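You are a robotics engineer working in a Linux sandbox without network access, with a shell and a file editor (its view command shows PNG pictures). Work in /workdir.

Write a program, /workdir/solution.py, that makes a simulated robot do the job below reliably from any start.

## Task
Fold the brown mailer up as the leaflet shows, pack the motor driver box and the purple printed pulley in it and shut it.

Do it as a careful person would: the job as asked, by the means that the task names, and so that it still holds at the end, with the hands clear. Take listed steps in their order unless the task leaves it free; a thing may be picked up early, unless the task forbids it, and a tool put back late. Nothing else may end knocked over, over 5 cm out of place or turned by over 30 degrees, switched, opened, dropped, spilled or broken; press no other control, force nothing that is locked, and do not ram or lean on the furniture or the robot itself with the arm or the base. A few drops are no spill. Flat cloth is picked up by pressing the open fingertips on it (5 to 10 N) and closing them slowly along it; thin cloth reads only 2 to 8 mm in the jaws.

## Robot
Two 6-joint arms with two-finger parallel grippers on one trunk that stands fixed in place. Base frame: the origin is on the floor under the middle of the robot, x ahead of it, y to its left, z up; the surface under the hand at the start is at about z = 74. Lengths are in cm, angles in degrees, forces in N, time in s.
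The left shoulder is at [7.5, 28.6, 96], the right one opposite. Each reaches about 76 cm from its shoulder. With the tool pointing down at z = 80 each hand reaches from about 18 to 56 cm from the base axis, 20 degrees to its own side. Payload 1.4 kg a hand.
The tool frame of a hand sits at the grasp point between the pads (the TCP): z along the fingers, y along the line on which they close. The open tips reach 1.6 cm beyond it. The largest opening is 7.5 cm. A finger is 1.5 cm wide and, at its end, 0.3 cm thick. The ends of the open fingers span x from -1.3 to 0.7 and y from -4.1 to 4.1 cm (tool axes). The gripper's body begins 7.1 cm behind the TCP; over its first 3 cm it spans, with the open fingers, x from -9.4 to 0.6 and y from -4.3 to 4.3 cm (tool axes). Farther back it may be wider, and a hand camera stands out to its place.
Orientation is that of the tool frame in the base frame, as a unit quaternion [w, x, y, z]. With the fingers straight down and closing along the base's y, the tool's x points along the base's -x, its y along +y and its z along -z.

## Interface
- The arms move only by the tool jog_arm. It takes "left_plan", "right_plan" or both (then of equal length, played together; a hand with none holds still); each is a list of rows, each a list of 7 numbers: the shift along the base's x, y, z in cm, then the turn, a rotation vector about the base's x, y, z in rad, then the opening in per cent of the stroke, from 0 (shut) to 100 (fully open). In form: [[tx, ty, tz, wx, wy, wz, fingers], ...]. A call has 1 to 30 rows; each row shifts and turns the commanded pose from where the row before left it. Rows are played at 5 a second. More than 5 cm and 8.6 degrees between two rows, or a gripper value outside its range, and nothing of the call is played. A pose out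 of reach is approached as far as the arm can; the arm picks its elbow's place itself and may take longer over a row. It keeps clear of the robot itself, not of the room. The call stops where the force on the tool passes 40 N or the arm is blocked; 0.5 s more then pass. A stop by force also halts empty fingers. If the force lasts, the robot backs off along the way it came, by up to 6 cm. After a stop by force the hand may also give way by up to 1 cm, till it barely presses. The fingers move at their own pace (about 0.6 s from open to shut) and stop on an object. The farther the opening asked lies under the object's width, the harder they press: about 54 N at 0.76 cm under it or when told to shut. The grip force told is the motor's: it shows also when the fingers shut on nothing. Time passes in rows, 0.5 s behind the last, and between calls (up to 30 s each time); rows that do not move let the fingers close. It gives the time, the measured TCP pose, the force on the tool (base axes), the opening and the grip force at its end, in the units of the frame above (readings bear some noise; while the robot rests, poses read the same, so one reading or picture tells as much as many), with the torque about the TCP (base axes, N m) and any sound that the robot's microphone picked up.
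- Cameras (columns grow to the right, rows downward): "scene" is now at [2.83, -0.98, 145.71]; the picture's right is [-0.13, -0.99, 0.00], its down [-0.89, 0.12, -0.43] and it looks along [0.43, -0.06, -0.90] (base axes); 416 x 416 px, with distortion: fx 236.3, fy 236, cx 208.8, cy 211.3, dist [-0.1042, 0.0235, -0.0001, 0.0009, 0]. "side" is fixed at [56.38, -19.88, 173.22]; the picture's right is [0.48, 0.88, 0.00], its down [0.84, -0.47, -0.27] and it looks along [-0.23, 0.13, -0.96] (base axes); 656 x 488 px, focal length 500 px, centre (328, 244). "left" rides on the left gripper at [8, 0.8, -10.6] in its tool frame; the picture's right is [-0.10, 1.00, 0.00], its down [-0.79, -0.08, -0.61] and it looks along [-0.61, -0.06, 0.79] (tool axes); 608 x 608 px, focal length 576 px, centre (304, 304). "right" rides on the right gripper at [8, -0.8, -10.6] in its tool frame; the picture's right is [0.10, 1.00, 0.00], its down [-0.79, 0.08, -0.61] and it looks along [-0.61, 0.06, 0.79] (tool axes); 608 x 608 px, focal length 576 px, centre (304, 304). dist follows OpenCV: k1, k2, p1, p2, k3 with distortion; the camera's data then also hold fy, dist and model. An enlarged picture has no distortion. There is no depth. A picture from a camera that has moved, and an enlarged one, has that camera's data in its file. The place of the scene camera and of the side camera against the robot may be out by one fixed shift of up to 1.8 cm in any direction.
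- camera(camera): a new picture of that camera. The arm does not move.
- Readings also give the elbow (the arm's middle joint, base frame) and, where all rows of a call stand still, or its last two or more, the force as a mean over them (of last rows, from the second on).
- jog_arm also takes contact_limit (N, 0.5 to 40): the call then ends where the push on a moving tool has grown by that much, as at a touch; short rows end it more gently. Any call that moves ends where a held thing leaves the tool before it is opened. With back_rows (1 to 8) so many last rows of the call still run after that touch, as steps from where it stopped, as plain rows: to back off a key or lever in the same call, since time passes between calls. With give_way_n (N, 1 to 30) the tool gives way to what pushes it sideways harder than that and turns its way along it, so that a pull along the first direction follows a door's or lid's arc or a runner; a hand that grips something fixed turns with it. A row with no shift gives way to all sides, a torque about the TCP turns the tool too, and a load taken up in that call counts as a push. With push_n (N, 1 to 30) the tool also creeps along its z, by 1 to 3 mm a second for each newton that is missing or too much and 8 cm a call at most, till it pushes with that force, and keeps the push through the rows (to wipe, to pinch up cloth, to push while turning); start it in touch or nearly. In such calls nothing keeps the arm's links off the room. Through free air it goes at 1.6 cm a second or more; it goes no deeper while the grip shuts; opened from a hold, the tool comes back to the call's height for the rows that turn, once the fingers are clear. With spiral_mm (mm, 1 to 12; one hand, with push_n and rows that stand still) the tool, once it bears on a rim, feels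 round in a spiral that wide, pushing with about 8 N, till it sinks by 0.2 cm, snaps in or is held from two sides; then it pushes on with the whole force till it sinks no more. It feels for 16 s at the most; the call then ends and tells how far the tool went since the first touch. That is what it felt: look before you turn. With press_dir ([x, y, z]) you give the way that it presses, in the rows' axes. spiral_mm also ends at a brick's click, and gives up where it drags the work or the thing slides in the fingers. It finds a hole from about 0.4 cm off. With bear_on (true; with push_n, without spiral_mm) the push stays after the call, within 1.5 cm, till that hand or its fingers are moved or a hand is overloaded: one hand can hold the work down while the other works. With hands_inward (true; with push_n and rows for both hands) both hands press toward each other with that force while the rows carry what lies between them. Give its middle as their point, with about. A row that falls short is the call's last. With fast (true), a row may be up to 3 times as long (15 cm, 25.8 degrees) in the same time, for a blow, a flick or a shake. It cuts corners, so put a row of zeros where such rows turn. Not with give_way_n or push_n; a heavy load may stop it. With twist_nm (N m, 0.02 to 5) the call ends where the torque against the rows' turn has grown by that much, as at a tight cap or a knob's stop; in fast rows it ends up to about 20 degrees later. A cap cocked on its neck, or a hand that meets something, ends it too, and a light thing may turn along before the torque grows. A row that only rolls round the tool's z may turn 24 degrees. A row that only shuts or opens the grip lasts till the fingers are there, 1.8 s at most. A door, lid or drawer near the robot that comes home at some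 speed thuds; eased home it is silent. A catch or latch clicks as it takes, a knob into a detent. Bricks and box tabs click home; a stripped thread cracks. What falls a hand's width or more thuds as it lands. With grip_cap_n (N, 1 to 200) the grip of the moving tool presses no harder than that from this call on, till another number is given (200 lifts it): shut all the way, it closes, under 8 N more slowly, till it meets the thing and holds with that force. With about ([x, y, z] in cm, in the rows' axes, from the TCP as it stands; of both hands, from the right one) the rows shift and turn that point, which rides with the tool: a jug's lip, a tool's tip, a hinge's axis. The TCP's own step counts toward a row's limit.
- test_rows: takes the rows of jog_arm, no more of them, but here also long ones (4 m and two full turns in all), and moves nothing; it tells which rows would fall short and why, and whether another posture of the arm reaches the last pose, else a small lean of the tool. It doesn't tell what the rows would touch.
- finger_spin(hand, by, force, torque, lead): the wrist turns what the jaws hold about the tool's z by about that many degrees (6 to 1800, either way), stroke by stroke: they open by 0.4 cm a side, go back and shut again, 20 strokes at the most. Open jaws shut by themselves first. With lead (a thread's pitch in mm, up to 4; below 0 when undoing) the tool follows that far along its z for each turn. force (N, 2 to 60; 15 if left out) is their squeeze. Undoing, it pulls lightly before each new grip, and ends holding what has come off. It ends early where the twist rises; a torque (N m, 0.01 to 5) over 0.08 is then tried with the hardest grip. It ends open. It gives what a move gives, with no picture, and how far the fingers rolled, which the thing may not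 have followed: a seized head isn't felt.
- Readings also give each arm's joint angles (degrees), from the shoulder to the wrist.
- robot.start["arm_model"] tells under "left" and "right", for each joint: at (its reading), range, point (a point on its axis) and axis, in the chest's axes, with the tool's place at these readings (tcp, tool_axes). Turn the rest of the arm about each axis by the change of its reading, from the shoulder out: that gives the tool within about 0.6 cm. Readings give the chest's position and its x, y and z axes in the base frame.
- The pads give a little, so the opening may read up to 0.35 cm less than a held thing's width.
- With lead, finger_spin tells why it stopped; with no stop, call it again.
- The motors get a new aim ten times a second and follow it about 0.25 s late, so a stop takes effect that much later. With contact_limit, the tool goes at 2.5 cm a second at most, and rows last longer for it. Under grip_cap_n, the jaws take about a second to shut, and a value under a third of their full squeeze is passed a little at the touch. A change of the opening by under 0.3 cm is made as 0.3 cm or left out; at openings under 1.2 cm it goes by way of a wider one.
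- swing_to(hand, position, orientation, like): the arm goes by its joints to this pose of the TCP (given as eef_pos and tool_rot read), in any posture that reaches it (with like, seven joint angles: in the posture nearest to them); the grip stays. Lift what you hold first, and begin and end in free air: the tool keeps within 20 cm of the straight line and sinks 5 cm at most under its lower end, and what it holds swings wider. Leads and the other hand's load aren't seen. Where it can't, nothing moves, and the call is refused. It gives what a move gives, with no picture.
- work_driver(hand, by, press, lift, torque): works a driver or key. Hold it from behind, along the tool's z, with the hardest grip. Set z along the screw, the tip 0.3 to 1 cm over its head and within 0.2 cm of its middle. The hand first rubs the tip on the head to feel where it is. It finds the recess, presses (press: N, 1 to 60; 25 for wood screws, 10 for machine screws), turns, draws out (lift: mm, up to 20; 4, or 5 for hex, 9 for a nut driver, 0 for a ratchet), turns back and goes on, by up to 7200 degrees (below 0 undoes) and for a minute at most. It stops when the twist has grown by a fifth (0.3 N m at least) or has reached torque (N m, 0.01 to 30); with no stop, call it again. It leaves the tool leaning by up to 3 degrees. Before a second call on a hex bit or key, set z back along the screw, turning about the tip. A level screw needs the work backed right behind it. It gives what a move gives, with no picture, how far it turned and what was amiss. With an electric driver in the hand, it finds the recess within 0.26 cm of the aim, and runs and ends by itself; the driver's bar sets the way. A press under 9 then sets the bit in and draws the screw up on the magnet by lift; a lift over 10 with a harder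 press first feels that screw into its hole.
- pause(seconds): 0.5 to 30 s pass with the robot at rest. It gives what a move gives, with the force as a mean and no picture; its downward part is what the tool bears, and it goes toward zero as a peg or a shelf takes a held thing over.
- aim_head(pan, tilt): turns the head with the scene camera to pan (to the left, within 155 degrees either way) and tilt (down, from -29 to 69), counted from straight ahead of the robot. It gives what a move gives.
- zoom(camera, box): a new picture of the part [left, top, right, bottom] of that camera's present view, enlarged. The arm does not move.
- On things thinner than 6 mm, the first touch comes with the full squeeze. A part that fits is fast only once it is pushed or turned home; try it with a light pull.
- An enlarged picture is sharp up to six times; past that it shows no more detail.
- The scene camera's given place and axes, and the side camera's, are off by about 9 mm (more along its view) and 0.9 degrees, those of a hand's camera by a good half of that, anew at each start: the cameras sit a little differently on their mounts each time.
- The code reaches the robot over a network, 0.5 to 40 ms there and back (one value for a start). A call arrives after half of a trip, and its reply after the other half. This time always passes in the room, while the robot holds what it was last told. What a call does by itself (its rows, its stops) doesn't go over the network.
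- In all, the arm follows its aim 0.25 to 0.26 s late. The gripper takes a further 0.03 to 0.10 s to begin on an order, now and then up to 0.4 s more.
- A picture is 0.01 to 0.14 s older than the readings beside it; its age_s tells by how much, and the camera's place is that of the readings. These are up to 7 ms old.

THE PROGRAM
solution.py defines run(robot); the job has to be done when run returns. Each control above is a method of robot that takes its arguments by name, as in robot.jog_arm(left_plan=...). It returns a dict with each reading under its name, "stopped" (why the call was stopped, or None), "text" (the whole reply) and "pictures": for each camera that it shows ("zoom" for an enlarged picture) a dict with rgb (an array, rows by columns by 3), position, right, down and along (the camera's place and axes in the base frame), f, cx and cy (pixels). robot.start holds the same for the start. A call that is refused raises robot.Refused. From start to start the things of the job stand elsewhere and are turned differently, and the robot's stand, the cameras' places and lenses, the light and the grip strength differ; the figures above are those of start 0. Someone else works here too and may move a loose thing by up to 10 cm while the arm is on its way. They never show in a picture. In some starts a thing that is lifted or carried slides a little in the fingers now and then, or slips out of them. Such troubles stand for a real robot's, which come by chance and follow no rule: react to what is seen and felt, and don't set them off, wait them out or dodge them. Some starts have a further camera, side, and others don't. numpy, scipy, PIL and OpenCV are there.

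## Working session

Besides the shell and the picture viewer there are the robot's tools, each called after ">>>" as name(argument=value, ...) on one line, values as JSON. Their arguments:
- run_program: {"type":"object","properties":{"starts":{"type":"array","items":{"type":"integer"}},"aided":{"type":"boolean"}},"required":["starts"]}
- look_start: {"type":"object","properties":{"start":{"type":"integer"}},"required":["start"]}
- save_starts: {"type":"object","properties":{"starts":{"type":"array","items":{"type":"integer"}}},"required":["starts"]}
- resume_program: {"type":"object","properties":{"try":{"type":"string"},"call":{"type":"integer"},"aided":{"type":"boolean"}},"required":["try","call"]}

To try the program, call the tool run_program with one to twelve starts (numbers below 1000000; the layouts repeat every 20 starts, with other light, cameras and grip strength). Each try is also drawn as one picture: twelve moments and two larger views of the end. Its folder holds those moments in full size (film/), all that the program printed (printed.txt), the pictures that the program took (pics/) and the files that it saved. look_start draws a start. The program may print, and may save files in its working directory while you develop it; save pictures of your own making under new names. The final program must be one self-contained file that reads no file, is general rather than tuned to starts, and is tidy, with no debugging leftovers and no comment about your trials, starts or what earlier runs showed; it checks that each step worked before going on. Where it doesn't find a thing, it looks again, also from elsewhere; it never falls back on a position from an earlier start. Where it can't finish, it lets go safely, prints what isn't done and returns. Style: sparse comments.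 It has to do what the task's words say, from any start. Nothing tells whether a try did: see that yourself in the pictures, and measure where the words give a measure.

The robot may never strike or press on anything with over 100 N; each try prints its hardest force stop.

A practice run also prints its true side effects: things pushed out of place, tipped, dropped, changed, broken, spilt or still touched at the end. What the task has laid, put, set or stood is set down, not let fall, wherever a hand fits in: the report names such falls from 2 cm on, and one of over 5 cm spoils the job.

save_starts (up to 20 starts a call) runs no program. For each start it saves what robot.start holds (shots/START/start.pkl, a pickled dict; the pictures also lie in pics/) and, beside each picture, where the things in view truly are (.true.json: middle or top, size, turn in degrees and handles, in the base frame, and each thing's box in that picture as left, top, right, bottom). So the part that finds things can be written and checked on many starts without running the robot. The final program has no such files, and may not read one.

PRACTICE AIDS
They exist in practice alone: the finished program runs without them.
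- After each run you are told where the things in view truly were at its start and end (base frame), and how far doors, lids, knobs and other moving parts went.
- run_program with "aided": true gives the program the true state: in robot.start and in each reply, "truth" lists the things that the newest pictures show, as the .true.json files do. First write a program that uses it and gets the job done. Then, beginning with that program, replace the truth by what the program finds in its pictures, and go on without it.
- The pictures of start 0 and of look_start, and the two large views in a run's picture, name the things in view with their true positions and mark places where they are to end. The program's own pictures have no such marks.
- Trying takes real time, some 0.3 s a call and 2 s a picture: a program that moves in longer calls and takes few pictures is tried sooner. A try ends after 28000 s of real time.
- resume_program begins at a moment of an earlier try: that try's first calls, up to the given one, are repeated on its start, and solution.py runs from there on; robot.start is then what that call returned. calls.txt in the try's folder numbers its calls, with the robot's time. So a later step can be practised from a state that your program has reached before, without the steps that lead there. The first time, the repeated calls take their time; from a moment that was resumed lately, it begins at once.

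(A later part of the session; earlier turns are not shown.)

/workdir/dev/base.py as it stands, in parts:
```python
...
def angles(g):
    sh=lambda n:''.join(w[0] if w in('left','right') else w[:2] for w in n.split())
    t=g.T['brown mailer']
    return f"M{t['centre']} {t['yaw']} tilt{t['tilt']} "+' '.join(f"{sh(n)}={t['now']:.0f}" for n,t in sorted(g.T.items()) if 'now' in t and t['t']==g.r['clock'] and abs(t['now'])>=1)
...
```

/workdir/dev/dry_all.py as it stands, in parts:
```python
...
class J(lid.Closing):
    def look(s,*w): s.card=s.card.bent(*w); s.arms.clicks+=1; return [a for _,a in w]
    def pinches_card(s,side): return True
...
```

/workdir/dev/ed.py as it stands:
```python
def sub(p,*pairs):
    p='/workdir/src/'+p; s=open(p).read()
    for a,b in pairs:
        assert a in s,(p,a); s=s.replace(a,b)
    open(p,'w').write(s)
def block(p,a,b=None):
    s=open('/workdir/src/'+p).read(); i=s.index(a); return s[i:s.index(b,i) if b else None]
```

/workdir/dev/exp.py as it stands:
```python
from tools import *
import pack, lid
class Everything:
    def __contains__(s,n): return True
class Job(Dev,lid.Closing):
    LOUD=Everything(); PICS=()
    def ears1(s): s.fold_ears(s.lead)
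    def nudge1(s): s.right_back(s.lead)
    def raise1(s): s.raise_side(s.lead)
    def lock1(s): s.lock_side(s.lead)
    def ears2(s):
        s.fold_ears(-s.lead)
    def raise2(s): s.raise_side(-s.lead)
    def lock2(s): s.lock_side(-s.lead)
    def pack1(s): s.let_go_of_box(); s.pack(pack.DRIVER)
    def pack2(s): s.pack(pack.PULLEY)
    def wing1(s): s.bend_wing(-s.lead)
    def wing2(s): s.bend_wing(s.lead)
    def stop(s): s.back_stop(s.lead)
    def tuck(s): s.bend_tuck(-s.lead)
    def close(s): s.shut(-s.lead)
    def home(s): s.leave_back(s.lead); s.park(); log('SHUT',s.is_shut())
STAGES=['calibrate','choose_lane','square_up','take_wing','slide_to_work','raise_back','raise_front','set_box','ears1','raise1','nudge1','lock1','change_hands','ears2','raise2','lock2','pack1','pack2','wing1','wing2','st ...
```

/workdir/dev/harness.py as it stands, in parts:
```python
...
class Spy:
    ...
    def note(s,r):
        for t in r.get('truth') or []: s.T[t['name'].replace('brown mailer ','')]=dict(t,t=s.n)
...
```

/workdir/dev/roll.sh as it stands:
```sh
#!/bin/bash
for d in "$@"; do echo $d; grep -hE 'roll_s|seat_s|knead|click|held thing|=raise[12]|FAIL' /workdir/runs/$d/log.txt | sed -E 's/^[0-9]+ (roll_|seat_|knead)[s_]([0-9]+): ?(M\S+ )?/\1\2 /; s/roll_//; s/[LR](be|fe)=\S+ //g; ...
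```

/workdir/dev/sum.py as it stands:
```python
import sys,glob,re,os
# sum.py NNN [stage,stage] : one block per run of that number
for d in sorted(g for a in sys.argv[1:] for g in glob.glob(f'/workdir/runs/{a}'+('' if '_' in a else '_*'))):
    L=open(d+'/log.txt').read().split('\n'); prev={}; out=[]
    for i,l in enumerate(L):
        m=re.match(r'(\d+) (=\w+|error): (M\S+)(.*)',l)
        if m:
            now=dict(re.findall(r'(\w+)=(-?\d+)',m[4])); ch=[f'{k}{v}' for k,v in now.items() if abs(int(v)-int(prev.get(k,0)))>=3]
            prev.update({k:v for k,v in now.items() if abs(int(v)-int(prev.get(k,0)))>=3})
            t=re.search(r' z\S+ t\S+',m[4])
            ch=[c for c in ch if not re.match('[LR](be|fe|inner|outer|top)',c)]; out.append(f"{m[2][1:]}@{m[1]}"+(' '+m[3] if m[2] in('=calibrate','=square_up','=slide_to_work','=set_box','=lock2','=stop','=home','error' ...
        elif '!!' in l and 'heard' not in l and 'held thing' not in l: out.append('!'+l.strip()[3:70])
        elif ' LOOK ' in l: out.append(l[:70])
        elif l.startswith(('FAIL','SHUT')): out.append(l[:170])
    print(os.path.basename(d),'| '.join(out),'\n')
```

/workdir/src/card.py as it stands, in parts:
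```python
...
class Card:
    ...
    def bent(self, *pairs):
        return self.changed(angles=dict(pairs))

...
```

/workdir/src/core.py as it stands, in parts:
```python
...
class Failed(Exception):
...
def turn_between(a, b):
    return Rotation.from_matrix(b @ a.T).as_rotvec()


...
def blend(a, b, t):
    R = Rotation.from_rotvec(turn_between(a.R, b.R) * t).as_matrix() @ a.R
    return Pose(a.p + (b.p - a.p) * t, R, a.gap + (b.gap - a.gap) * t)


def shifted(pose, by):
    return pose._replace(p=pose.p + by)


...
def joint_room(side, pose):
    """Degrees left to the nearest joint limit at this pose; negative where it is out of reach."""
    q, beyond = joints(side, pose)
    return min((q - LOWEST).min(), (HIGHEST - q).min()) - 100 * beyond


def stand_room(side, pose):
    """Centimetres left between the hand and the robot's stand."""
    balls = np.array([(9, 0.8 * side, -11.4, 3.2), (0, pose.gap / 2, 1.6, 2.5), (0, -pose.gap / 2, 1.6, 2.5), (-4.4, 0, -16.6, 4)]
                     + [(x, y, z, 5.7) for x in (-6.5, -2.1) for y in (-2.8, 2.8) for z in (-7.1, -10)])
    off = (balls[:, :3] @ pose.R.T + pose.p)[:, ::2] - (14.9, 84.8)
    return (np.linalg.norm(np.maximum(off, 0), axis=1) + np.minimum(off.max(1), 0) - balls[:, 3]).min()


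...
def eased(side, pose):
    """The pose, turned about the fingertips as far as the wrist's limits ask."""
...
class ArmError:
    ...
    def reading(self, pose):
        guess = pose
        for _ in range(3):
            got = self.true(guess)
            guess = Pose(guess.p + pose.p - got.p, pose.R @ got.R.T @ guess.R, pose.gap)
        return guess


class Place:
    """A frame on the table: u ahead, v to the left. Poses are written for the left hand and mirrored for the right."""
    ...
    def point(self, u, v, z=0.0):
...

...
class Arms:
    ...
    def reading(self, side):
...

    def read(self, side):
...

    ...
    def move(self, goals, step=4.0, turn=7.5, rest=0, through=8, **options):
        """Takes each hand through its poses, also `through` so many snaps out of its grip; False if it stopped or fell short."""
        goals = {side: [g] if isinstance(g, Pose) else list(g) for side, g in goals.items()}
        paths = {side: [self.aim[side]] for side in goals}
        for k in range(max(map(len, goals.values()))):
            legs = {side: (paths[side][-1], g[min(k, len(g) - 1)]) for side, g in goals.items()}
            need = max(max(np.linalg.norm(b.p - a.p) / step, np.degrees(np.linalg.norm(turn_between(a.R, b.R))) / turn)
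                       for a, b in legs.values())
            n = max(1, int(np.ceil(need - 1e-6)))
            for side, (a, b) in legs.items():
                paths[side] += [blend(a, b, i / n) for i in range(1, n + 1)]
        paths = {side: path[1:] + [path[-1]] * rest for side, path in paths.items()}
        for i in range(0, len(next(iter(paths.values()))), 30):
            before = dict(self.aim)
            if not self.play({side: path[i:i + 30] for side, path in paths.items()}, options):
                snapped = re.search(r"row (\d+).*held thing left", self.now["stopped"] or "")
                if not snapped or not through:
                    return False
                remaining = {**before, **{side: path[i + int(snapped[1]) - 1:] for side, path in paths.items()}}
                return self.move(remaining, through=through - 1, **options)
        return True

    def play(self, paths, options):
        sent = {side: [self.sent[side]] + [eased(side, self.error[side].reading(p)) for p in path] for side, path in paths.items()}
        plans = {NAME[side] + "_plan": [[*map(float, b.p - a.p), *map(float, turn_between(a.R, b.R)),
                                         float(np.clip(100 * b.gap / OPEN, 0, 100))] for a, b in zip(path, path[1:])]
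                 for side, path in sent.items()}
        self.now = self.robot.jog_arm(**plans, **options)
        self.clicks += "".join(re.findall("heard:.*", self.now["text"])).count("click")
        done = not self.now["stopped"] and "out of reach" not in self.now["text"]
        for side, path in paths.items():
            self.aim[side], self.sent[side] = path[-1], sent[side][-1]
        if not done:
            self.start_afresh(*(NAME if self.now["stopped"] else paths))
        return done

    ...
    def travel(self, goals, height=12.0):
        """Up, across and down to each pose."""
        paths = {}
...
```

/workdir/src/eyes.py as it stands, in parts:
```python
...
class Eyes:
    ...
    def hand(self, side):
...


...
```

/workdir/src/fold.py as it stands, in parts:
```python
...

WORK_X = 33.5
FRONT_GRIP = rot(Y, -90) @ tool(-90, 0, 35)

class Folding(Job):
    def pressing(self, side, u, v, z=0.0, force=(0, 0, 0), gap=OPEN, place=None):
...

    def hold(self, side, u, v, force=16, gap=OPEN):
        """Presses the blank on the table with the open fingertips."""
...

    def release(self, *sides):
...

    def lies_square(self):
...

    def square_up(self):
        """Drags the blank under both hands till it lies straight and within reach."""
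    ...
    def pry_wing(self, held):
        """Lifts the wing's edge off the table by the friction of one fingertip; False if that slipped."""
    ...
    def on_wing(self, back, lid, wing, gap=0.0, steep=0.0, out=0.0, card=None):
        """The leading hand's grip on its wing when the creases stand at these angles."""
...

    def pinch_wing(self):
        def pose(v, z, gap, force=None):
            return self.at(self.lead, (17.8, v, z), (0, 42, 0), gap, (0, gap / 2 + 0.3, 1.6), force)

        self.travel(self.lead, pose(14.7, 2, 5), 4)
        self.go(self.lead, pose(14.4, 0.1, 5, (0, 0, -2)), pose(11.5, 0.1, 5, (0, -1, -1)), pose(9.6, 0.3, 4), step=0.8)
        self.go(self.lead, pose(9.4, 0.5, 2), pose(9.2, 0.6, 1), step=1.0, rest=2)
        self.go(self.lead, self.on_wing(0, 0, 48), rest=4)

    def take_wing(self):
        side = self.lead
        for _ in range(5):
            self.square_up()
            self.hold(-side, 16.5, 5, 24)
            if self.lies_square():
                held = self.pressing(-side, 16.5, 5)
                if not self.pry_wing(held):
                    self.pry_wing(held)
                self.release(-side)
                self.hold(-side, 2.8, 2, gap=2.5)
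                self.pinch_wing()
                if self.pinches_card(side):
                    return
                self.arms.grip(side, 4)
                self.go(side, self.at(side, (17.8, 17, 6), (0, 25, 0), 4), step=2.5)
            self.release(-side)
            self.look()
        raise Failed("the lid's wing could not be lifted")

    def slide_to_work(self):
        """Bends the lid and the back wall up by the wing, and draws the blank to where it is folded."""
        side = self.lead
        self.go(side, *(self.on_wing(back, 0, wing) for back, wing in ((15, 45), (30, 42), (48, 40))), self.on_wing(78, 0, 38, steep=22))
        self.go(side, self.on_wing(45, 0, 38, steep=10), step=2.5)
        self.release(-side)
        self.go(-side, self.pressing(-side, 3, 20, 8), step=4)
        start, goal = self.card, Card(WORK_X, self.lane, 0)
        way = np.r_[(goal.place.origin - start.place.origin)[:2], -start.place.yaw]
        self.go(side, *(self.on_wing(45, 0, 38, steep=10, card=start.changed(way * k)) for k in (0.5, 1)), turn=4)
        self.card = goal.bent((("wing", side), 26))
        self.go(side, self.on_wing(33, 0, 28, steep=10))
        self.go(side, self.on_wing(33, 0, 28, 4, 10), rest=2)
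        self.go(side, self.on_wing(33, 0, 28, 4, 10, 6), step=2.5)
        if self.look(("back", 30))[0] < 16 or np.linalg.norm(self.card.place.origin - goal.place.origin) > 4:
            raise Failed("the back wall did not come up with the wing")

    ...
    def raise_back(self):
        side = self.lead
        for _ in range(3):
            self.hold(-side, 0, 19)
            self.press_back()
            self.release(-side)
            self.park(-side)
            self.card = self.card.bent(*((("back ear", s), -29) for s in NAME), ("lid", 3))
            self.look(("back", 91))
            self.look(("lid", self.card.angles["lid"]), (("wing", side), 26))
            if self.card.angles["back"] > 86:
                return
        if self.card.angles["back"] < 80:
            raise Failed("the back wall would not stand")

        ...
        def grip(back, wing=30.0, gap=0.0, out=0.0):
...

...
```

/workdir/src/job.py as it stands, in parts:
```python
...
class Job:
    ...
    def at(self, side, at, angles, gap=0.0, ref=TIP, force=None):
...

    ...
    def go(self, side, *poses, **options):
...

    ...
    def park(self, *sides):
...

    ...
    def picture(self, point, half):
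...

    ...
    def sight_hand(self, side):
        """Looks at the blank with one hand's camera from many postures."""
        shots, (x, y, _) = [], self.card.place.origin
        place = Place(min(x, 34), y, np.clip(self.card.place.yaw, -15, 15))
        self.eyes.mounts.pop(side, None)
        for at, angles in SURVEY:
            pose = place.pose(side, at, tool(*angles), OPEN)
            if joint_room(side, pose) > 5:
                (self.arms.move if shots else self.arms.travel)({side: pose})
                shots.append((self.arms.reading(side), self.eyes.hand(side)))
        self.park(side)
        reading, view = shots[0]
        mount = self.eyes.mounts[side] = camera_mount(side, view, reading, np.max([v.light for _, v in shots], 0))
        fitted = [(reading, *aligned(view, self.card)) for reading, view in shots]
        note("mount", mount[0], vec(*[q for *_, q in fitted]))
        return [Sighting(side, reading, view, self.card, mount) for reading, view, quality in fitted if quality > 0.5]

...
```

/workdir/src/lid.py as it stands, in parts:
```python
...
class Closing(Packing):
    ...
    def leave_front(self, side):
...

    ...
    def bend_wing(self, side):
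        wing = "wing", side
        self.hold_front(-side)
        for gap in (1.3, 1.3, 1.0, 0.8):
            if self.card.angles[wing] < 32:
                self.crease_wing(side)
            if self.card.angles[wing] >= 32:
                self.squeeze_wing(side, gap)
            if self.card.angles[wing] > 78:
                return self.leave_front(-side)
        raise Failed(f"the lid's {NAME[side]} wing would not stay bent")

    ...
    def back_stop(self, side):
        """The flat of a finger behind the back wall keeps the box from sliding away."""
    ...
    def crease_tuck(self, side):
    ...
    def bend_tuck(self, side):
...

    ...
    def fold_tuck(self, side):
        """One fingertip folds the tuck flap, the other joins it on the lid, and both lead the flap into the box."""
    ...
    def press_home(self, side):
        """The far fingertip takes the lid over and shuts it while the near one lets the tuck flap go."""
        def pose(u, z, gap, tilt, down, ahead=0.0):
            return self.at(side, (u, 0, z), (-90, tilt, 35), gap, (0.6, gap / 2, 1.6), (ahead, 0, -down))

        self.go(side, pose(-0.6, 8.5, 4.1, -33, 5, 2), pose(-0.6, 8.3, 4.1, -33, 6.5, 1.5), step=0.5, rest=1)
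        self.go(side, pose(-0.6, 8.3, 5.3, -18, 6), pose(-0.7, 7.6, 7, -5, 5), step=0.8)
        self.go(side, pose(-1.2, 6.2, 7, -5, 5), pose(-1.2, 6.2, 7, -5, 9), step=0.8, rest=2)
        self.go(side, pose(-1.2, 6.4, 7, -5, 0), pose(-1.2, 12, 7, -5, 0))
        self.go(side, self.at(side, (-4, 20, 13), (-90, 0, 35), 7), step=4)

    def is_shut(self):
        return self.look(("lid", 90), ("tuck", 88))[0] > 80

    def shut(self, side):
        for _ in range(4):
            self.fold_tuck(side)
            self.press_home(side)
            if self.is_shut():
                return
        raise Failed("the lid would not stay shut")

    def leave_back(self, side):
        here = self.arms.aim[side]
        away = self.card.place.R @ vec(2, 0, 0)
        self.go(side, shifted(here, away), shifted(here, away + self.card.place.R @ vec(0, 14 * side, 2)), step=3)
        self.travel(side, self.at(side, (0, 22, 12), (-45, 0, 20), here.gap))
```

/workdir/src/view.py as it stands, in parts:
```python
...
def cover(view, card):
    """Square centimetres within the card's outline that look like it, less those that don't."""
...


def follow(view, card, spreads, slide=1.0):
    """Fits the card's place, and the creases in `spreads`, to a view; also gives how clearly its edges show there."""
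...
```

>>> run_program(starts=[0,5,6,17], aided=true)

```text
start 0: the program ran to its end; ended at 279 s after 195 calls; force stops 0; side effects: post box front is still touched; picture: runs/087_start0/film.png
truly, at the start (base frame, cm): brown mailer middle [30.0, -4.5, 74.1], turned -104.0 degrees; motor driver box middle [47.5, 23.6, 74.9], turned 25.0 degrees; brown mailer inside top [30.4, -4.6, 74.3], turned -104.0 degrees; purple printed pulley middle [46.8, -41.5, 74.8], turned -176.0 degrees; brown mailer right back ear middle [35.2, -17.5, 74.1], turned to 0.0 degrees (shut 90.0, open 0.0); brown mailer right lid wing middle [43.6, -18.6, 74.1], turned to 0.0 degrees (shut 90.0, open 0.0); brown mailer right inner wall middle [25.4, -22.7, 74.1], turned to 0.0 degrees (shut 90.0, open 0.0); brown mailer right wall top middle [26.2, -19.6, 74.1], turned to 0.0 degrees (shut 90.0, open 0.0); brown mailer right outer wall middle [27.0, -16.4, 74.1], turned to -0.0 degrees (shut 90.0, open 0.0); brown mailer left front ear middle [24.8, 8.5, 74.1], turned to -0.0 degrees (shut 90.0, open 0.0); brown mailer left outer wall middle [33.0, 7.4, 74.1], turned to -0.0 degrees (shut 90.0, open 0.0); brown mailer left wall top middle [33.8, 10.6, 74.1], turned to 0.0 degrees (shut 90.0, open 0.0); brown mailer front wall middle [21.9, -2.5, 74.1], turned to 0.0 degrees (shut 90.0, open 0.0); brown mailer left inner wall middle [34.6, 13.8, 74.1], turned to 0.0 degrees (shut 90.0, open 0.0); brown mailer left back ear middle [40.7, 4.5, 74.1], turned to 0.0 degrees (shut 90.0, open 0.0); brown mailer lid middle [46.1, -8.5, 74.1], turned to -0.0 degrees (shut 90.0, open 0.0)
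truly, at the end (base frame, cm): brown mailer middle [37.0, -7.6, 74.1], turned -90.0 degrees; motor driver box middle [47.5, 23.6, 74.9], turned 25.0 degrees; brown mailer inside top [37.4, -7.6, 74.3], turned -90.0 degrees; purple printed pulley middle [46.8, -41.5, 74.8], turned -176.0 degrees; brown mailer right wall top middle [37.0, -16.6, 80.1], turned to 79.7 degrees (shut 90.0, open 0.0); brown mailer left front ear middle [31.6, 3.8, 77.0], turned to 1.3 degrees (shut 90.0, open 0.0); brown mailer front wall middle [31.6, -7.6, 77.1], turned to 88.5 degrees (shut 90.0, open 0.0); brown mailer right inner wall middle [37.0, -16.2, 77.3], turned to 99.5 degrees (shut 90.0, open 0.0); brown mailer right outer wall middle [37.0, -17.0, 77.1], turned to 89.6 degrees (shut 90.0, open 0.0); brown mailer right front ear middle [33.9, -16.6, 77.0], turned to 89.5 degrees (shut 90.0, open 0.0); brown mailer right lid wing middle [42.6, -18.0, 85.3], turned to 0.3 degrees (shut 90.0, open 0.0); brown mailer left outer wall middle [37.0, 4.7, 74.2], turned to 0.8 degrees (shut 90.0, open 0.0); brown mailer right back ear middle [40.1, -16.6, 77.0], turned to 89.5 degrees (shut 90.0, open 0.0); brown mailer left wall top middle [37.1, 8.0, 74.2], turned to 1.3 degrees (shut 90.0, open 0.0); brown mailer lid middle [42.6, -7.6, 85.3], turned to 2.4 degrees (shut 90.0, open 0.0); brown mailer left back ear middle [43.2, 3.7, 76.9], turned to -16.8 degrees (shut 90.0, open 0.0)
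truly, parts that move: brown mailer right back ear turns from 90 (shut) to 0 (open) degrees: 0 at the start, -48.7 to 158 on the way, 89.5 at the end; brown mailer right lid wing turns from 90 (shut) to 0 (open) degrees: 0 at the start, -19.3 to 48 on the way, 0.3 at the end; brown mailer right inner wall turns from 90 (shut) to 0 (open) degrees: 0 at the start, 0 to 111.4 on the way, 99.5 at the end; brown mailer right wall top turns from 90 (shut) to 0 (open) degrees: 0 at the start, 0 to 99.4 on the way, 79.7 at the end; brown mailer right outer wall turns from 90 (shut) to 0 (open) degrees: -0 at the start, -0.4 to 90.4 on the way, 89.6 at the end; brown mailer left front ear turns from 90 (shut) to 0 (open) degrees: -0 at the start, -0 to 1.4 on the way, 1.3 at the end; brown mailer left outer wall turns from 90 (shut) to 0 (open) degrees: -0 at the start, -0 to 2.9 on the way, 0.8 at the end; brown mailer left wall top turns from 90 (shut) to 0 (open) degrees: 0 at the start, -0.2 to 4.9 on the way, 1.3 at the end

start 5: the program ran to its end; ended at 328 s after 219 calls; force stops 0; side effects: post box front is still touched; picture: runs/087_start5/film.png
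truly, at the start (base frame, cm): brown mailer middle [35.8, 8.4, 74.1], turned -66.0 degrees; motor driver box middle [47.6, 39.5, 74.9], turned 67.0 degrees; brown mailer inside top [36.2, 8.5, 74.3], turned -66.0 degrees; purple printed pulley middle [51.0, -24.0, 74.8], turned 170.0 degrees; teal t-shirt middle [61.9, -42.0, 77.5], its own corners (two of the hem, then the upper outer ends) [[53.8, -41.6, 74.2], [61.4, -39.7, 74.1], [63.5, -51.9, 74.1], [55.8, -34.7, 74.3]], the middle of its top edge [71.1, -47.3, 74.2], 17% lying open; brown mailer left inner wall middle [28.3, 25.6, 74.1], turned to 0.0 degrees (shut 90.0, open 0.0); brown mailer left wall top middle [29.6, 22.6, 74.1], turned to 0.0 degrees (shut 90.0, open 0.0); brown mailer left outer wall middle [30.9, 19.6, 74.1], turned to -0.0 degrees (shut 90.0, open 0.0); brown mailer left back ear middle [38.8, 22.1, 74.1], turned to 0.0 degrees (shut 90.0, open 0.0); brown mailer left front ear middle [23.7, 15.5, 74.1], turned to -0.0 degrees (shut 90.0, open 0.0); brown mailer left lid wing middle [46.9, 24.5, 74.1], turned to 0.0 degrees (shut 90.0, open 0.0); napkin middle [59.6, 53.8, 76.2], its own corners [[49.9, 55.8, 75.0], [54.1, 45.5, 74.1], [56.6, 46.9, 74.1], [70.3, 63.3, 74.1]], 23% lying open; brown mailer right inner wall middle [43.4, -8.9, 74.1], turned to 0.0 degrees (shut 90.0, open 0.0)
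truly, at the end (base frame, cm): brown mailer middle [37.1, 6.5, 74.1], turned -88.0 degrees; motor driver box middle [47.6, 39.5, 74.9], turned 67.0 degrees; brown mailer inside top [37.5, 6.5, 74.3], turned -88.0 degrees; purple printed pulley middle [51.0, -24.0, 74.8], turned 170.0 degrees; brown mailer left wall top middle [36.8, 15.5, 80.1], turned to 80.4 degrees (shut 90.0, open 0.0); brown mailer right front ear middle [32.1, -5.0, 77.0], turned to 1.3 degrees (shut 90.0, open 0.0); brown mailer front wall middle [31.6, 6.3, 77.1], turned to 88.8 degrees (shut 90.0, open 0.0); brown mailer left inner wall middle [36.8, 15.1, 77.3], turned to 98.8 degrees (shut 90.0, open 0.0); brown mailer left lid wing middle [42.4, 17.0, 85.3], turned to 1.8 degrees (shut 90.0, open 0.0); brown mailer left outer wall middle [36.8, 15.9, 77.1], turned to 89.6 degrees (shut 90.0, open 0.0); brown mailer left front ear middle [33.7, 15.4, 77.0], turned to 89.5 degrees (shut 90.0, open 0.0); brown mailer right outer wall middle [37.5, -5.8, 74.2], turned to 0.7 degrees (shut 90.0, open 0.0); brown mailer left back ear middle [39.9, 15.6, 77.0], turned to 89.5 degrees (shut 90.0, open 0.0); brown mailer right wall top middle [37.6, -9.1, 74.2], turned to 1.3 degrees (shut 90.0, open 0.0); brown mailer lid middle [42.8, 6.7, 85.3], turned to 0.7 degrees (shut 90.0, open 0.0); brown mailer right back ear middle [43.8, -4.5, 76.9], turned to -20.1 degrees (shut 90.0, open 0.0)
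truly, parts that move: brown mailer left inner wall turns from 90 (shut) to 0 (open) degrees: 0 at the start, 0 to 111.4 on the way, 98.8 at the end; brown mailer left wall top turns from 90 (shut) to 0 (open) degrees: 0 at the start, 0 to 99.4 on the way, 80.4 at the end; brown mailer left outer wall turns from 90 (shut) to 0 (open) degrees: -0 at the start, -0.4 to 90.4 on the way, 89.6 at the end; brown mailer left back ear turns from 90 (shut) to 0 (open) degrees: 0 at the start, -51.7 to 154.3 on the way, 89.5 at the end; brown mailer left front ear turns from 90 (shut) to 0 (open) degrees: -0 at the start, -0 to 158.4 on the way, 89.5 at the end; brown mailer left lid wing turns from 90 (shut) to 0 (open) degrees: 0 at the start, -29.4 to 108.5 on the way, 1.8 at the end; brown mailer right inner wall turns from 90 (shut) to 0 (open) degrees: 0 at the start, 0 to 3.2 on the way, 1.3 at the end; brown mailer back wall turns from 90 (shut) to 0 (open) degrees: -0 at the start, -0 to 156.2 on the way, 88 at the end

start 6: the program ran to its end; ended at 48 s after 56 calls; force stops 0; side effects: none; picture: runs/087_start6/film.png
truly, at the start (base frame, cm): brown mailer middle [28.8, 10.2, 74.1], turned -84.0 degrees; motor driver box middle [44.9, 31.9, 74.9], turned -161.0 degrees; brown mailer inside top [29.2, 10.2, 74.3], turned -84.0 degrees; purple printed pulley middle [45.0, -22.1, 74.8], turned 141.0 degrees; brown mailer left back ear middle [35.7, 22.4, 74.1], turned to 0.0 degrees (shut 90.0, open 0.0); brown mailer left inner wall middle [26.7, 28.9, 74.1], turned to 0.0 degrees (shut 90.0, open 0.0); brown mailer left wall top middle [27.0, 25.7, 74.1], turned to 0.0 degrees (shut 90.0, open 0.0); brown mailer left outer wall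 middle [27.4, 22.4, 74.1], turned to -0.0 degrees (shut 90.0, open 0.0); brown mailer right outer wall middle [30.1, -2.0, 74.1], turned to -0.0 degrees (shut 90.0, open 0.0); brown mailer left lid wing middle [44.1, 22.3, 74.1], turned to 0.0 degrees (shut 90.0, open 0.0); brown mailer right wall top middle [30.5, -5.3, 74.1], turned to 0.0 degrees (shut 90.0, open 0.0); brown mailer right front ear middle [21.9, -2.0, 74.1], turned to -0.0 degrees (shut 90.0, open 0.0); brown mailer right inner wall middle [30.9, -8.5, 74.1], turned to 0.0 degrees (shut 90.0, open 0.0); brown mailer right back ear middle [38.2, -0.2, 74.1], turned to 0.0 degrees (shut 90.0, open 0.0); brown mailer front wall middle [20.5, 9.3, 74.1], turned to 0.0 degrees (shut 90.0, open 0.0); brown mailer left front ear middle [19.3, 20.6, 74.1], turned to -0.0 degrees (shut 90.0, open 0.0)
truly, at the end (base frame, cm): brown mailer middle [28.8, 10.2, 74.1], turned -84.0 degrees; motor driver box middle [44.9, 31.9, 74.9], turned -161.0 degrees; brown mailer inside top [29.2, 10.2, 74.3], turned -84.0 degrees; purple printed pulley middle [45.0, -22.1, 74.8], turned 141.0 degrees; brown mailer right wall top middle [30.5, -5.3, 74.1], turned to 0.0 degrees (shut 90.0, open 0.0); brown mailer right outer wall middle [30.1, -2.0, 74.1], turned to -0.0 degrees (shut 90.0, open 0.0); brown mailer right inner wall middle [30.9, -8.5, 74.1], turned to 0.0 degrees (shut 90.0, open 0.0); brown mailer right back ear middle [38.2, -0.2, 74.1], turned to 0.0 degrees (shut 90.0, open 0.0); brown mailer right front ear middle [21.9, -2.0, 74.1], turned to -0.0 degrees (shut 90.0, open 0.0); brown mailer right lid wing middle [46.4, 1.8, 74.1], turned to 0.0 degrees (shut 90.0, open 0.0); brown mailer back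 wall middle [37.1, 11.1, 74.1], turned to -0.0 degrees (shut 90.0, open 0.0); brown mailer left inner wall middle [26.7, 28.9, 74.1], turned to 0.0 degrees (shut 90.0, open 0.0); brown mailer front wall middle [20.5, 9.3, 74.1], turned to 0.0 degrees (shut 90.0, open 0.0); brown mailer lid middle [45.2, 12.0, 74.1], turned to -0.0 degrees (shut 90.0, open 0.0); brown mailer left wall top middle [27.0, 25.7, 74.1], turned to 0.0 degrees (shut 90.0, open 0.0); brown mailer left outer wall middle [27.4, 22.4, 74.1], turned to -0.0 degrees (shut 90.0, open 0.0)
truly, parts that move: brown mailer left back ear turns from 90 (shut) to 0 (open) degrees: 0 at the start, 0 to 0 on the way, 0 at the end; brown mailer left inner wall turns from 90 (shut) to 0 (open) degrees: 0 at the start, 0 to 0 on the way, 0 at the end; brown mailer left wall top turns from 90 (shut) to 0 (open) degrees: 0 at the start, 0 to 0 on the way, 0 at the end; brown mailer left outer wall turns from 90 (shut) to 0 (open) degrees: -0 at the start, -0 to -0 on the way, -0 at the end; brown mailer right outer wall turns from 90 (shut) to 0 (open) degrees: -0 at the start, -0 to -0 on the way, -0 at the end; brown mailer left lid wing turns from 90 (shut) to 0 (open) degrees: 0 at the start, 0 to 0 on the way, 0 at the end; brown mailer right wall top turns from 90 (shut) to 0 (open) degrees: 0 at the start, 0 to 0 on the way, 0 at the end; brown mailer right front ear turns from 90 (shut) to 0 (open) degrees: -0 at the start, -0 to -0 on the way, -0 at the end

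start 17: the program ran to its end; ended at 286 s after 202 calls; force stops 0; side effects: post box front is still touched; picture: runs/087_start17/film.png
truly, at the start (base frame, cm): brown mailer middle [30.2, -12.8, 74.1], turned -88.0 degrees; motor driver box middle [39.1, 21.2, 74.9], turned -29.0 degrees; brown mailer inside top [30.6, -12.8, 74.3], turned -88.0 degrees; purple printed pulley middle [46.4, -39.6, 74.8], turned 173.0 degrees; brown mailer left inner wall middle [29.6, 6.0, 74.1], turned to 0.0 degrees (shut 90.0, open 0.0); brown mailer left wall top middle [29.7, 2.8, 74.1], turned to 0.0 degrees (shut 90.0, open 0.0); brown mailer left outer wall middle [29.8, -0.5, 74.1], turned to -0.0 degrees (shut 90.0, open 0.0); brown mailer left front ear middle [21.6, -1.7, 74.1], turned to -0.0 degrees (shut 90.0, open 0.0); brown mailer left back ear middle [38.0, -1.1, 74.1], turned to 0.0 degrees (shut 90.0, open 0.0); brown mailer front wall middle [21.9, -13.1, 74.1], turned to 0.0 degrees (shut 90.0, open 0.0); brown mailer left lid wing middle [46.4, -1.8, 74.1], turned to 0.0 degrees (shut 90.0, open 0.0); brown mailer back wall middle [38.6, -12.5, 74.1], turned to -0.0 degrees (shut 90.0, open 0.0); brown mailer right inner wall middle [30.9, -31.6, 74.1], turned to 0.0 degrees (shut 90.0, open 0.0); brown mailer lid middle [46.7, -12.2, 74.1], turned to -0.0 degrees (shut 90.0, open 0.0); brown mailer right wall top middle [30.7, -28.4, 74.1], turned to 0.0 degrees (shut 90.0, open 0.0); brown mailer right front ear middle [22.4, -24.4, 74.1], turned to -0.0 degrees (shut 90.0, open 0.0)
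truly, at the end (base frame, cm): brown mailer middle [38.8, -7.8, 74.1], turned -90.0 degrees; motor driver box middle [39.1, 21.2, 74.9], turned -29.0 degrees; brown mailer inside top [39.2, -7.8, 74.3], turned -90.0 degrees; purple printed pulley middle [46.4, -39.6, 74.8], turned 173.0 degrees; brown mailer right wall top middle [38.7, -16.8, 80.1], turned to 79.6 degrees (shut 90.0, open 0.0); brown mailer left front ear middle [33.4, 3.6, 77.0], turned to 1.3 degrees (shut 90.0, open 0.0); brown mailer front wall middle [33.2, -7.7, 77.1], turned to 87.8 degrees (shut 90.0, open 0.0); brown mailer right inner wall middle [38.7, -16.4, 77.3], turned to 99.6 degrees (shut 90.0, open 0.0); brown mailer right lid wing middle [44.4, -18.2, 85.3], turned to 1.8 degrees (shut 90.0, open 0.0); brown mailer right outer wall middle [38.7, -17.1, 77.1], turned to 89.6 degrees (shut 90.0, open 0.0); brown mailer right front ear middle [35.6, -16.8, 77.1], turned to 89.5 degrees (shut 90.0, open 0.0); brown mailer left outer wall middle [38.8, 4.5, 74.2], turned to 0.8 degrees (shut 90.0, open 0.0); brown mailer right back ear middle [41.8, -16.8, 77.1], turned to 89.5 degrees (shut 90.0, open 0.0); brown mailer left wall top middle [38.9, 7.8, 74.2], turned to 1.3 degrees (shut 90.0, open 0.0); brown mailer lid middle [44.5, -7.8, 85.3], turned to 1.1 degrees (shut 90.0, open 0.0); brown mailer left back ear middle [45.0, 3.5, 76.9], turned to -15.4 degrees (shut 90.0, open 0.0)
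truly, parts that move: brown mailer left inner wall turns from 90 (shut) to 0 (open) degrees: 0 at the start, 0 to 3.6 on the way, 0.2 at the end; brown mailer left wall top turns from 90 (shut) to 0 (open) degrees: 0 at the start, -0.2 to 5.9 on the way, 1.3 at the end; brown mailer left outer wall turns from 90 (shut) to 0 (open) degrees: -0 at the start, -0 to 2.9 on the way, 0.8 at the end; brown mailer left front ear turns from 90 (shut) to 0 (open) degrees: -0 at the start, -0 to 1.4 on the way, 1.3 at the end; brown mailer left back ear turns from 90 (shut) to 0 (open) degrees: 0 at the start, -45.8 to 0.1 on the way, -15.4 at the end; brown mailer front wall turns from 90 (shut) to 0 (open) degrees: 0 at the start, 0 to 88.5 on the way, 87.8 at the end; brown mailer left lid wing turns from 90 (shut) to 0 (open) degrees: 0 at the start, 0 to 0.1 on the way, 0.1 at the end; brown mailer back wall turns from 90 (shut) to 0 (open) degrees: -0 at the start, -0 to 154.4 on the way, 87.6 at the end
```

```bash
cd /workdir/dev; python3 sum.py 087; W=420 ./roll.sh $(cd ../runs; ls -d 087*) | cut -c1-420
```

```text
087_start0 calibrate@55 M30.0,-4.5,-14| choose_lane@62| square_up@75 M29.4,-7.2,-4| take_wing@96 Rwing48| slide_to_work@106 M34.6,-6.6,-2 back28 lid3 Rwing24| raise_back@126 back90| raise_front@144 back84 front88| set_box@148 M37.0,-7.6,0| ears1@166 back80| raise1@175| nudge1@183 back88| lock1@195 

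087_start17 calibrate@55 M30.2,-12.8,2| choose_lane@62| square_up@75 M30.3,-9.0,1| take_wing@97 Rwing48| slide_to_work@107 M35.9,-6.5,-3 back29 Rwing24| raise_back@127 back89| raise_front@145 back83 front87| set_box@149 M38.3,-7.9,-1| ears1@167 back78| raise1@176| nudge1@184 back86 lid4 Rwing2| lock1@202 

087_start5 calibrate@51 M35.8,8.4,24| choose_lane@58| square_up@71 M31.3,7.1,9| take_wing@120 Lwing47| slide_to_work@130 M34.6,6.6,4 back28 Lwing40| raise_back@150 back91| raise_front@168 z0.3 t4 back86 front84| set_box@172 M36.9,7.4,3 front88| ears1@190 back80| raise1@199| nudge1@207 back88 Lwing2 lid4| lock1@219 

087_start6 !21 ["left OOR: row 4 (row 4: the arm would meet the robot's body; s| !46 ["right OOR: row 5 (row 5: the arm would meet the robot's body; | FAIL calibrate140 sight_hand129 park38 travel284 move240 play253 call18 call67 _answer53 Refused('row 3 steps farther than a row can; nothing moved')| rror@55 M28.8,10.2,6 

087_start0
== back=80 front=89;123 i12 o90 t72 (-7.1,6.0 w5.8);124 i38 t99 (-7.4,3.5 w3.8);125 i53 (-7.9,2.4 w3.8);127 i66 t94 (-8.3,2.5 w3.0);128 i111 t69 (-8.9,2.7 w1.4);SNAP;<click, click>;129 i101 t80 (-8.9,2.4 w1.2);knead138 (-8.9,1.5 w4.0);knead139 (-9.0,8.6 w4.0);

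087_start17
== back=78 front=88;123 lid=1 i12 o90 t72 (-7.1,5.9 w5.8);124 i36 t99 (-7.3,3.5 w4.0);125 i55 (-7.9,2.5 w3.6);127 i62 (-8.3,2.6 w3.1);128 i110 t70 (-8.9,2.8 w1.4);SNAP;129 (-8.8,2.6 w1.1);knead135 i98 (-8.6,2.2 w1.8);knead136 i104 (-8.6,2.2 w1.4);knead137 (-8.7,1.7 w1.4);knead135 i97 t73 (-8.6,1.8 w1.9);knead136 i111 t69 (-8.8,1.9 w0.9);<click, click>;knead137 i101 t80 (-8.9,1.6 w1.0);knead138 (-9.5,1.1 w4.0);knead13

087_start5
== back=80 front=89;123 i12 o90 t72 lid=1 (7.5,5.9 w5.8);124 i35 t99 (7.5,3.4 w4.0);125 i55 (8.1,2.3 w3.6);127 i86 t78 (8.7,2.5 w3.0);128 i111 t69 (9.2,2.6 w1.4);SNAP;<click, click>;129 i100 t80 (9.1,2.1 w1.2);knead138 (9.2,1.4 w4.0);knead139 (9.2,8.7 w4.0);

087_start6
FAIL calibrate140 sight_hand129 park38 travel284 move240 play253 call18 call67 _answer53 Refused('row 3 steps farther than a row can; nothing moved');
```

```bash
cd /workdir/dev; python3 - <<'E'
from ed import *
sub('core.py',('''        sent = {side: [self.sent[side]] + [eased(side, self.error[side].reading(p)) for p in path] for side, path in paths.items()}
''','''        sent = {side: [self.sent[side]] for side in paths}
        for side, path in paths.items():
            for pose in path:
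                last, pose = sent[side][-1], eased(side, self.error[side].reading(pose))
                sent[side].append(blend(last, pose, 1 / max(rows_between(last, pose, 4.9, 8.5), 1))._replace(gap=pose.gap))
'''),
('''            need = max(max(np.linalg.norm(b.p - a.p) / step, np.degrees(np.linalg.norm(turn_between(a.R, b.R))) / turn)
                       for a, b in legs.values())
            n = max(1, int(np.ceil(need - 1e-6)))
''','''            n = max(1, int(np.ceil(max(rows_between(a, b, step, turn) for a, b in legs.values()) - 1e-6)))
'''),
("def shifted(",'''def rows_between(a, b, step, turn):
    return max(np.linalg.norm(b.p - a.p) / step, np.degrees(np.linalg.norm(turn_between(a.R, b.R))) / turn)


def shifted('''))
sub('job.py',("Place(min(x, 34), y,","Place(np.clip(x, 27, 34), y,"),("if joint_room(side, pose) > 5:","if joint_room(side, pose) > 5 and stand_room(side, pose) > 1:"))
E
sed -n '/CK square_up/,/CK take_wing/p' ../runs/087_start5/log.txt | sed -E 's/ r[-0-9,]+ F/ F/g; s/ f[+-]\/[^|]*//g; s/ e\S+ F\S+//g' | cut -c1-120 | grep -vE 'look (hold|squ)'
```

```text
CK square_up call 71 clock 76 real 30
74 hold14: | r 15.8,-5.0,-0.6 w7.5
77 pry_wi61: | l 17.5,12.8,0.4 w4.5| r 15.8,-5.1,-0.6 w7.5
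78 pry_wi62: | l 17.5,11.1,0.4 w4.5| r 15.8,-4.9,-0.5 w7.5
79 pry_wi63: | l 17.3,10.0,0.6 w4.6| r 15.9,-4.5,-0.3 w7.5
80 pry_wi68: Lwing=14 | l 17.4,9.9,1.8 w4.6| r 15.9,-4.5,-0.3 w7.5
81 pry_wi68: Lwing=32 | l 17.4,9.4,3.2 w4.6| r 15.9,-4.5,-0.3 w7.5
82 pry_wi68: Lwing=108 | l 17.5,4.6,5.7 w4.5| r 15.9,-4.7,-0.5 w7.5
83 pry_wi72: Lwing=56 | l 17.7,12.3,4.8 w4.5  | r 15.8,-5.2,-0.7 w7.5
84 releas19: M31.2,7.1,8 | r 15.9,-5.3,2.9 w7.5 
87 hold14: | r 2.5,-1.8,0.2 w2.5
90 pinch_85: Lwing=107 | l 17.9,8.7,2.1 w4.0
91 pinch_86: Lwing=84 | l 17.9,9.1,1.3 w1.0
92 pinch_87: Lwing=62 | l 17.9,9.3,1.1 w0.0
94 take_w104: M31.3,7.1,7 Lwing=57 | l 17.4,17.6,5.6 w4.0 
95 releas19: | r 2.5,-2.1,4.0 w2.5 
96 look take_wing d0.0 y0 q0.87 Lwing0/57
99 hold14: | r 15.6,-4.8,-0.7 w7.5
102 pry_wi61: Lwing=20 | l 17.6,12.9,0.4 w4.6| r 15.6,-4.8,-0.7 w7.5
103 pry_wi62: Lwing=37 | l 17.5,11.3,0.4 w4.6| r 15.6,-4.5,-0.5 w7.5
104 pry_wi63: Lwing=71 | l 16.8,5.9,1.4 w4.6| r 15.7,-4.1,-0.3 w7.5
105 pry_wi72: Lwing=50 | l 17.5,12.5,2.1 w4.6| r 15.6,-4.8,-0.7 w7.5
107 pry_wi61: Lwing=21 | l 17.5,12.8,0.4 w4.6| r 15.6,-4.8,-0.7 w7.5
108 pry_wi62: Lwing=35 | l 17.5,11.4,0.4 w4.6| r 15.6,-4.5,-0.5 w7.5
109 pry_wi63: Lwing=68 | l 16.7,5.9,1.2 w4.7| r 15.7,-4.1,-0.4 w7.5
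110 pry_wi72: Lwing=52 | l 17.7,12.4,2.2 w4.6| r 15.7,-4.7,-0.5 w7.5
111 releas19: | r 15.5,-4.8,3.1 w7.5 
114 hold14: | r 2.4,-1.9,0.2 w2.5
117 pinch_85: Lwing=55 | l 18.1,8.0,2.9 w4.0
118 pinch_86: Lwing=52 | l 17.8,9.0,1.2 w1.0
119 pinch_87: Lwing=47 | l 17.9,9.1,1.1 w0.2
120 =take_wing: M31.3,7.1,7 Lwing=47 
CK take_wing call 120 clock 166 real 106
```

```bash
cd /workdir/dev; python3 - <<'E'
from ed import *
sub('fold.py',(block('fold.py',"    def pinch_wing","    def slide_to_work"),'''    def pinch_wing(self):
        side, wing = self.lead, self.card.angles["wing", self.lead]

        def pose(v, z, gap, force=None):
            return self.at(side, (17.8, v, z), (0, 42, 0), gap, (0, gap / 2 + 0.3, 1.6), force)

        if wing > STEEP_WING:
            self.travel(side, self.on_wing(0, 0, wing, 3.5, out=5), 8)
            self.go(side, self.on_wing(0, 0, wing, 3.5, out=1), self.on_wing(0, 0, wing, 1.5))
        else:
            self.travel(side, pose(14.7, 2, 5), 4)
            self.go(side, pose(14.4, 0.1, 5, (0, 0, -2)), pose(11.5, 0.1, 5, (0, -1, -1)), pose(9.6, 0.3, 4), step=0.8)
            self.go(side, pose(9.4, 0.5, 2), pose(9.2, 0.6, 1), step=1.0, rest=2)
        self.go(side, self.on_wing(0, 0, 48), rest=4)

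    def leave_wing(self):
        self.go(self.lead, self.at(self.lead, (17.8, 19, 6), (0, 30, 0), 4), step=2.5)
        self.look((("wing", self.lead), 15))

    def take_wing(self):
        side = self.lead
        for _ in range(6):
            self.square_up()
            if self.card.angles["wing", side] <= STEEP_WING:
                self.hold(-side, 16.5, 5, 24)
                if not self.lies_square():
                    self.release(-side)
                    continue
                held = self.pressing(-side, 16.5, 5)
                if not self.pry_wing(held):
                    self.pry_wing(held)
                self.release(-side)
                self.leave_wing()
            self.hold(-side, 2.8, 2, gap=2.5)
            self.pinch_wing()
            if self.pinches_card(side):
                return
            self.arms.grip(side, 4)
            self.release(-side)
            self.leave_wing()
        raise Failed("the lid's wing could not be lifted")

'''),("WORK_X = 33.5\n","WORK_X, STEEP_WING = 33.5, 38\n"))
sub('lid.py',(block('lid.py',"    def is_shut"),'''    def leave_back(self, side):
        here = self.arms.aim[side]
        away = self.card.place.R @ vec(2, 0, 0)
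        self.go(side, shifted(here, away), shifted(here, away + self.card.place.R @ vec(0, 14 * side, 2)), step=3)
        self.go(side, self.at(side, (0, 23, 12), (-70, 0, 30), here.gap), step=4)

    def is_shut(self, side):
        """From above, an open lid has nearly the outline of a shut one; so a hand looks from the side as well."""
        self.go(side, self.at(side, (-2, 22, 12), (-90, 0, 32), OPEN), step=4)
        beside, above = self.eyes.hand(side), self.picture(self.card.place.point(3, 0, 3), 26)
        guesses = [follow(above, self.card.bent(("lid", lid), ("tuck", 38 + 0.55 * lid)), {"lid": 3, "tuck": 8}, 2.5)[0] for lid in (90, 70, 50, 32, 14)]
        self.card = max(guesses, key=lambda card: cover(above, card) + cover(beside, card))
        note("shut?", *[f"{c.angles['lid']:.0f},{c.angles['tuck']:.0f}:{cover(above, c):.0f}+{cover(beside, c):.0f}" for c in guesses])
        self.look()
        return self.card.angles["lid"] > 80

    def bend_wings(self):
        sides = -self.lead, self.lead
        for _ in range(3):
            for side in sides:
                if self.card.angles["wing", side] < 80:
                    self.bend_wing(side)
            if min(self.look(*((("wing", side), 84) for side in sides))) >= 80:
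                return
        raise Failed("the lid's wings would not stay bent")

    def shut(self):
        side = -self.lead
        for _ in range(5):
            self.bend_wings()
            self.back_stop(-side)
            self.bend_tuck(side)
            self.fold_tuck(side)
            self.press_home(side)
            self.leave_back(-side)
            if self.is_shut(side):
                return self.park()
        raise Failed("the lid would not stay shut")
'''),
('''        for _ in range(3):
            self.crease_tuck(side)
            if self.card.angles["tuck"] > 22:
                return
''','''        for _ in range(4):
            if self.card.angles["tuck"] > 22:
                return
            self.crease_tuck(side)
'''),
('''        self.go(side, self.at(side, (-4, 20, 13), (-90, 0, 35), 7), step=4)
''','''        self.go(side, self.at(side, (-2, 22, 13), (-90, 0, 35), 7), step=4)
'''),
("> 78:\n                return self.leave_front(-side)",">= 80:\n                return self.leave_front(-side)"))
s=open('exp.py').read()
i=s.index("    def wing1"); s=s[:i]+'''STAGES=['calibrate','choose_lane','square_up','take_wing','slide_to_work','raise_back','raise_front','set_box','ears1','raise1','nudge1','lock1','change_hands','ears2','raise2','lock2','pack1','pack2','bend_wings','shut']\n'''
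open('exp.py','w').write(s)
E
sed -i "s/'=stop','=home'/'=bend_wings','=shut'/; s/l.startswith(('FAIL','SHUT'))/l.startswith(('FAIL','shut?'))/" sum.py; echo none > until; cat ../src/eyes.py | sed -n 1,50p
```

```text
from view import *


def fingertips(light):
    """Where the two open fingertips lie in a hand camera's picture."""
    window = cv2.normalize(light[150:450], None, 0, 255, cv2.NORM_MINMAX).astype(np.uint8)
    dark = cv2.threshold(window, 0, 1, cv2.THRESH_BINARY_INV + cv2.THRESH_OTSU)[1]
    parts = cv2.connectedComponents(cv2.morphologyEx(dark, cv2.MORPH_OPEN, np.ones((3, 3), np.uint8)))[1]
    tips = []
    for column in (90, 517):
        rows, columns = np.nonzero(parts == parts[-1, column])
        top = rows < rows.min() + 10
        tips.append((columns[top].mean(), rows[top].mean() + 150))
    return np.array(tips)


def camera_mount(side, view, reading, light):
    """The hand camera's place and axes in the tool frame, the place corrected by where it sees the fingertips."""
    eye, axes = reading.R.T @ (view.eye - reading.p), view.axes @ reading.R
    rays = np.c_[(fingertips(light) - view.centre) / view.f, [1, 1]] @ axes
    apart = vec(0, OPEN + 0.38, 0)
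    depths = np.linalg.lstsq(np.c_[-rays[0], rays[1]], apart, rcond=None)[0]
    seen = vec(0.53, 0, 1.5) - depths @ rays / 2
    sound = np.linalg.norm(seen - eye) < 2.0 and np.linalg.norm(np.c_[-rays[0], rays[1]] @ depths - apart) < 0.4
    return (seen if sound else eye), axes


def aligned(view, card):
    """A hand camera's view, moved so that it agrees with the flat blank; and how well it does."""
    cell = 8
    n, margin = view.rgb.shape[0] // cell, int(view.f * np.radians(9) / cell)
    grid = (np.mgrid[-margin:n + margin, -margin:n + margin][::-1].reshape(2, -1).T + 0.5) * cell - 0.5
    shape = np.isfinite(card.hits(view.eye, view.on_plane(grid, TABLE + THICK)).min(1)).reshape(n + 2 * margin, -1)
    brown, light = (cv2.resize(image, (n, n), interpolation=cv2.INTER_AREA) for image in (view.brown, view.light))
    evidence = (brown - 0.5) * (light > np.percentile(light, 80) - 0.6)
    score = cv2.matchTemplate(shape.astype(np.float32), evidence.astype(np.float32), cv2.TM_CCORR)
    down, right = (np.array(np.unravel_index(score.argmax(), score.shape)) - margin) * cell / view.f
    start = np.r_[0, 0, 0, view.axes[1] * right - view.axes[0] * down]
    x, quality = fit(lambda x: [(view.moved(x[:3], x[3:]), card)], start, [1] * 3 + [0.06] * 3, (1.5, 1.2, 0.8, 0.5, 0.3, 0.2))
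    return view.moved(x[:3], x[3:]), quality


class Sighting:
    """A hand's true pose as its camera tells it, with a weight for each direction."""

    def __init__(self, side, reading, view, card, mount):
        self.side, self.reading = side, reading
        self.q = joints(side, reading)[0]
        self.torques = weight_torques(self.q)
        self.R = view.axes.T @ mount[1]
```

```bash
cd /workdir/dev; python3 - <<'E'
from ed import *
sub('lid.py',('''            self.bend_wings()
            self.back_stop''','''            if self.card.angles["lid"] < 22:
                self.bend_wings()
            self.back_stop'''))
E
OMP_NUM_THREADS=1 python3 -c "import exp"
```

```text
(no output)
```

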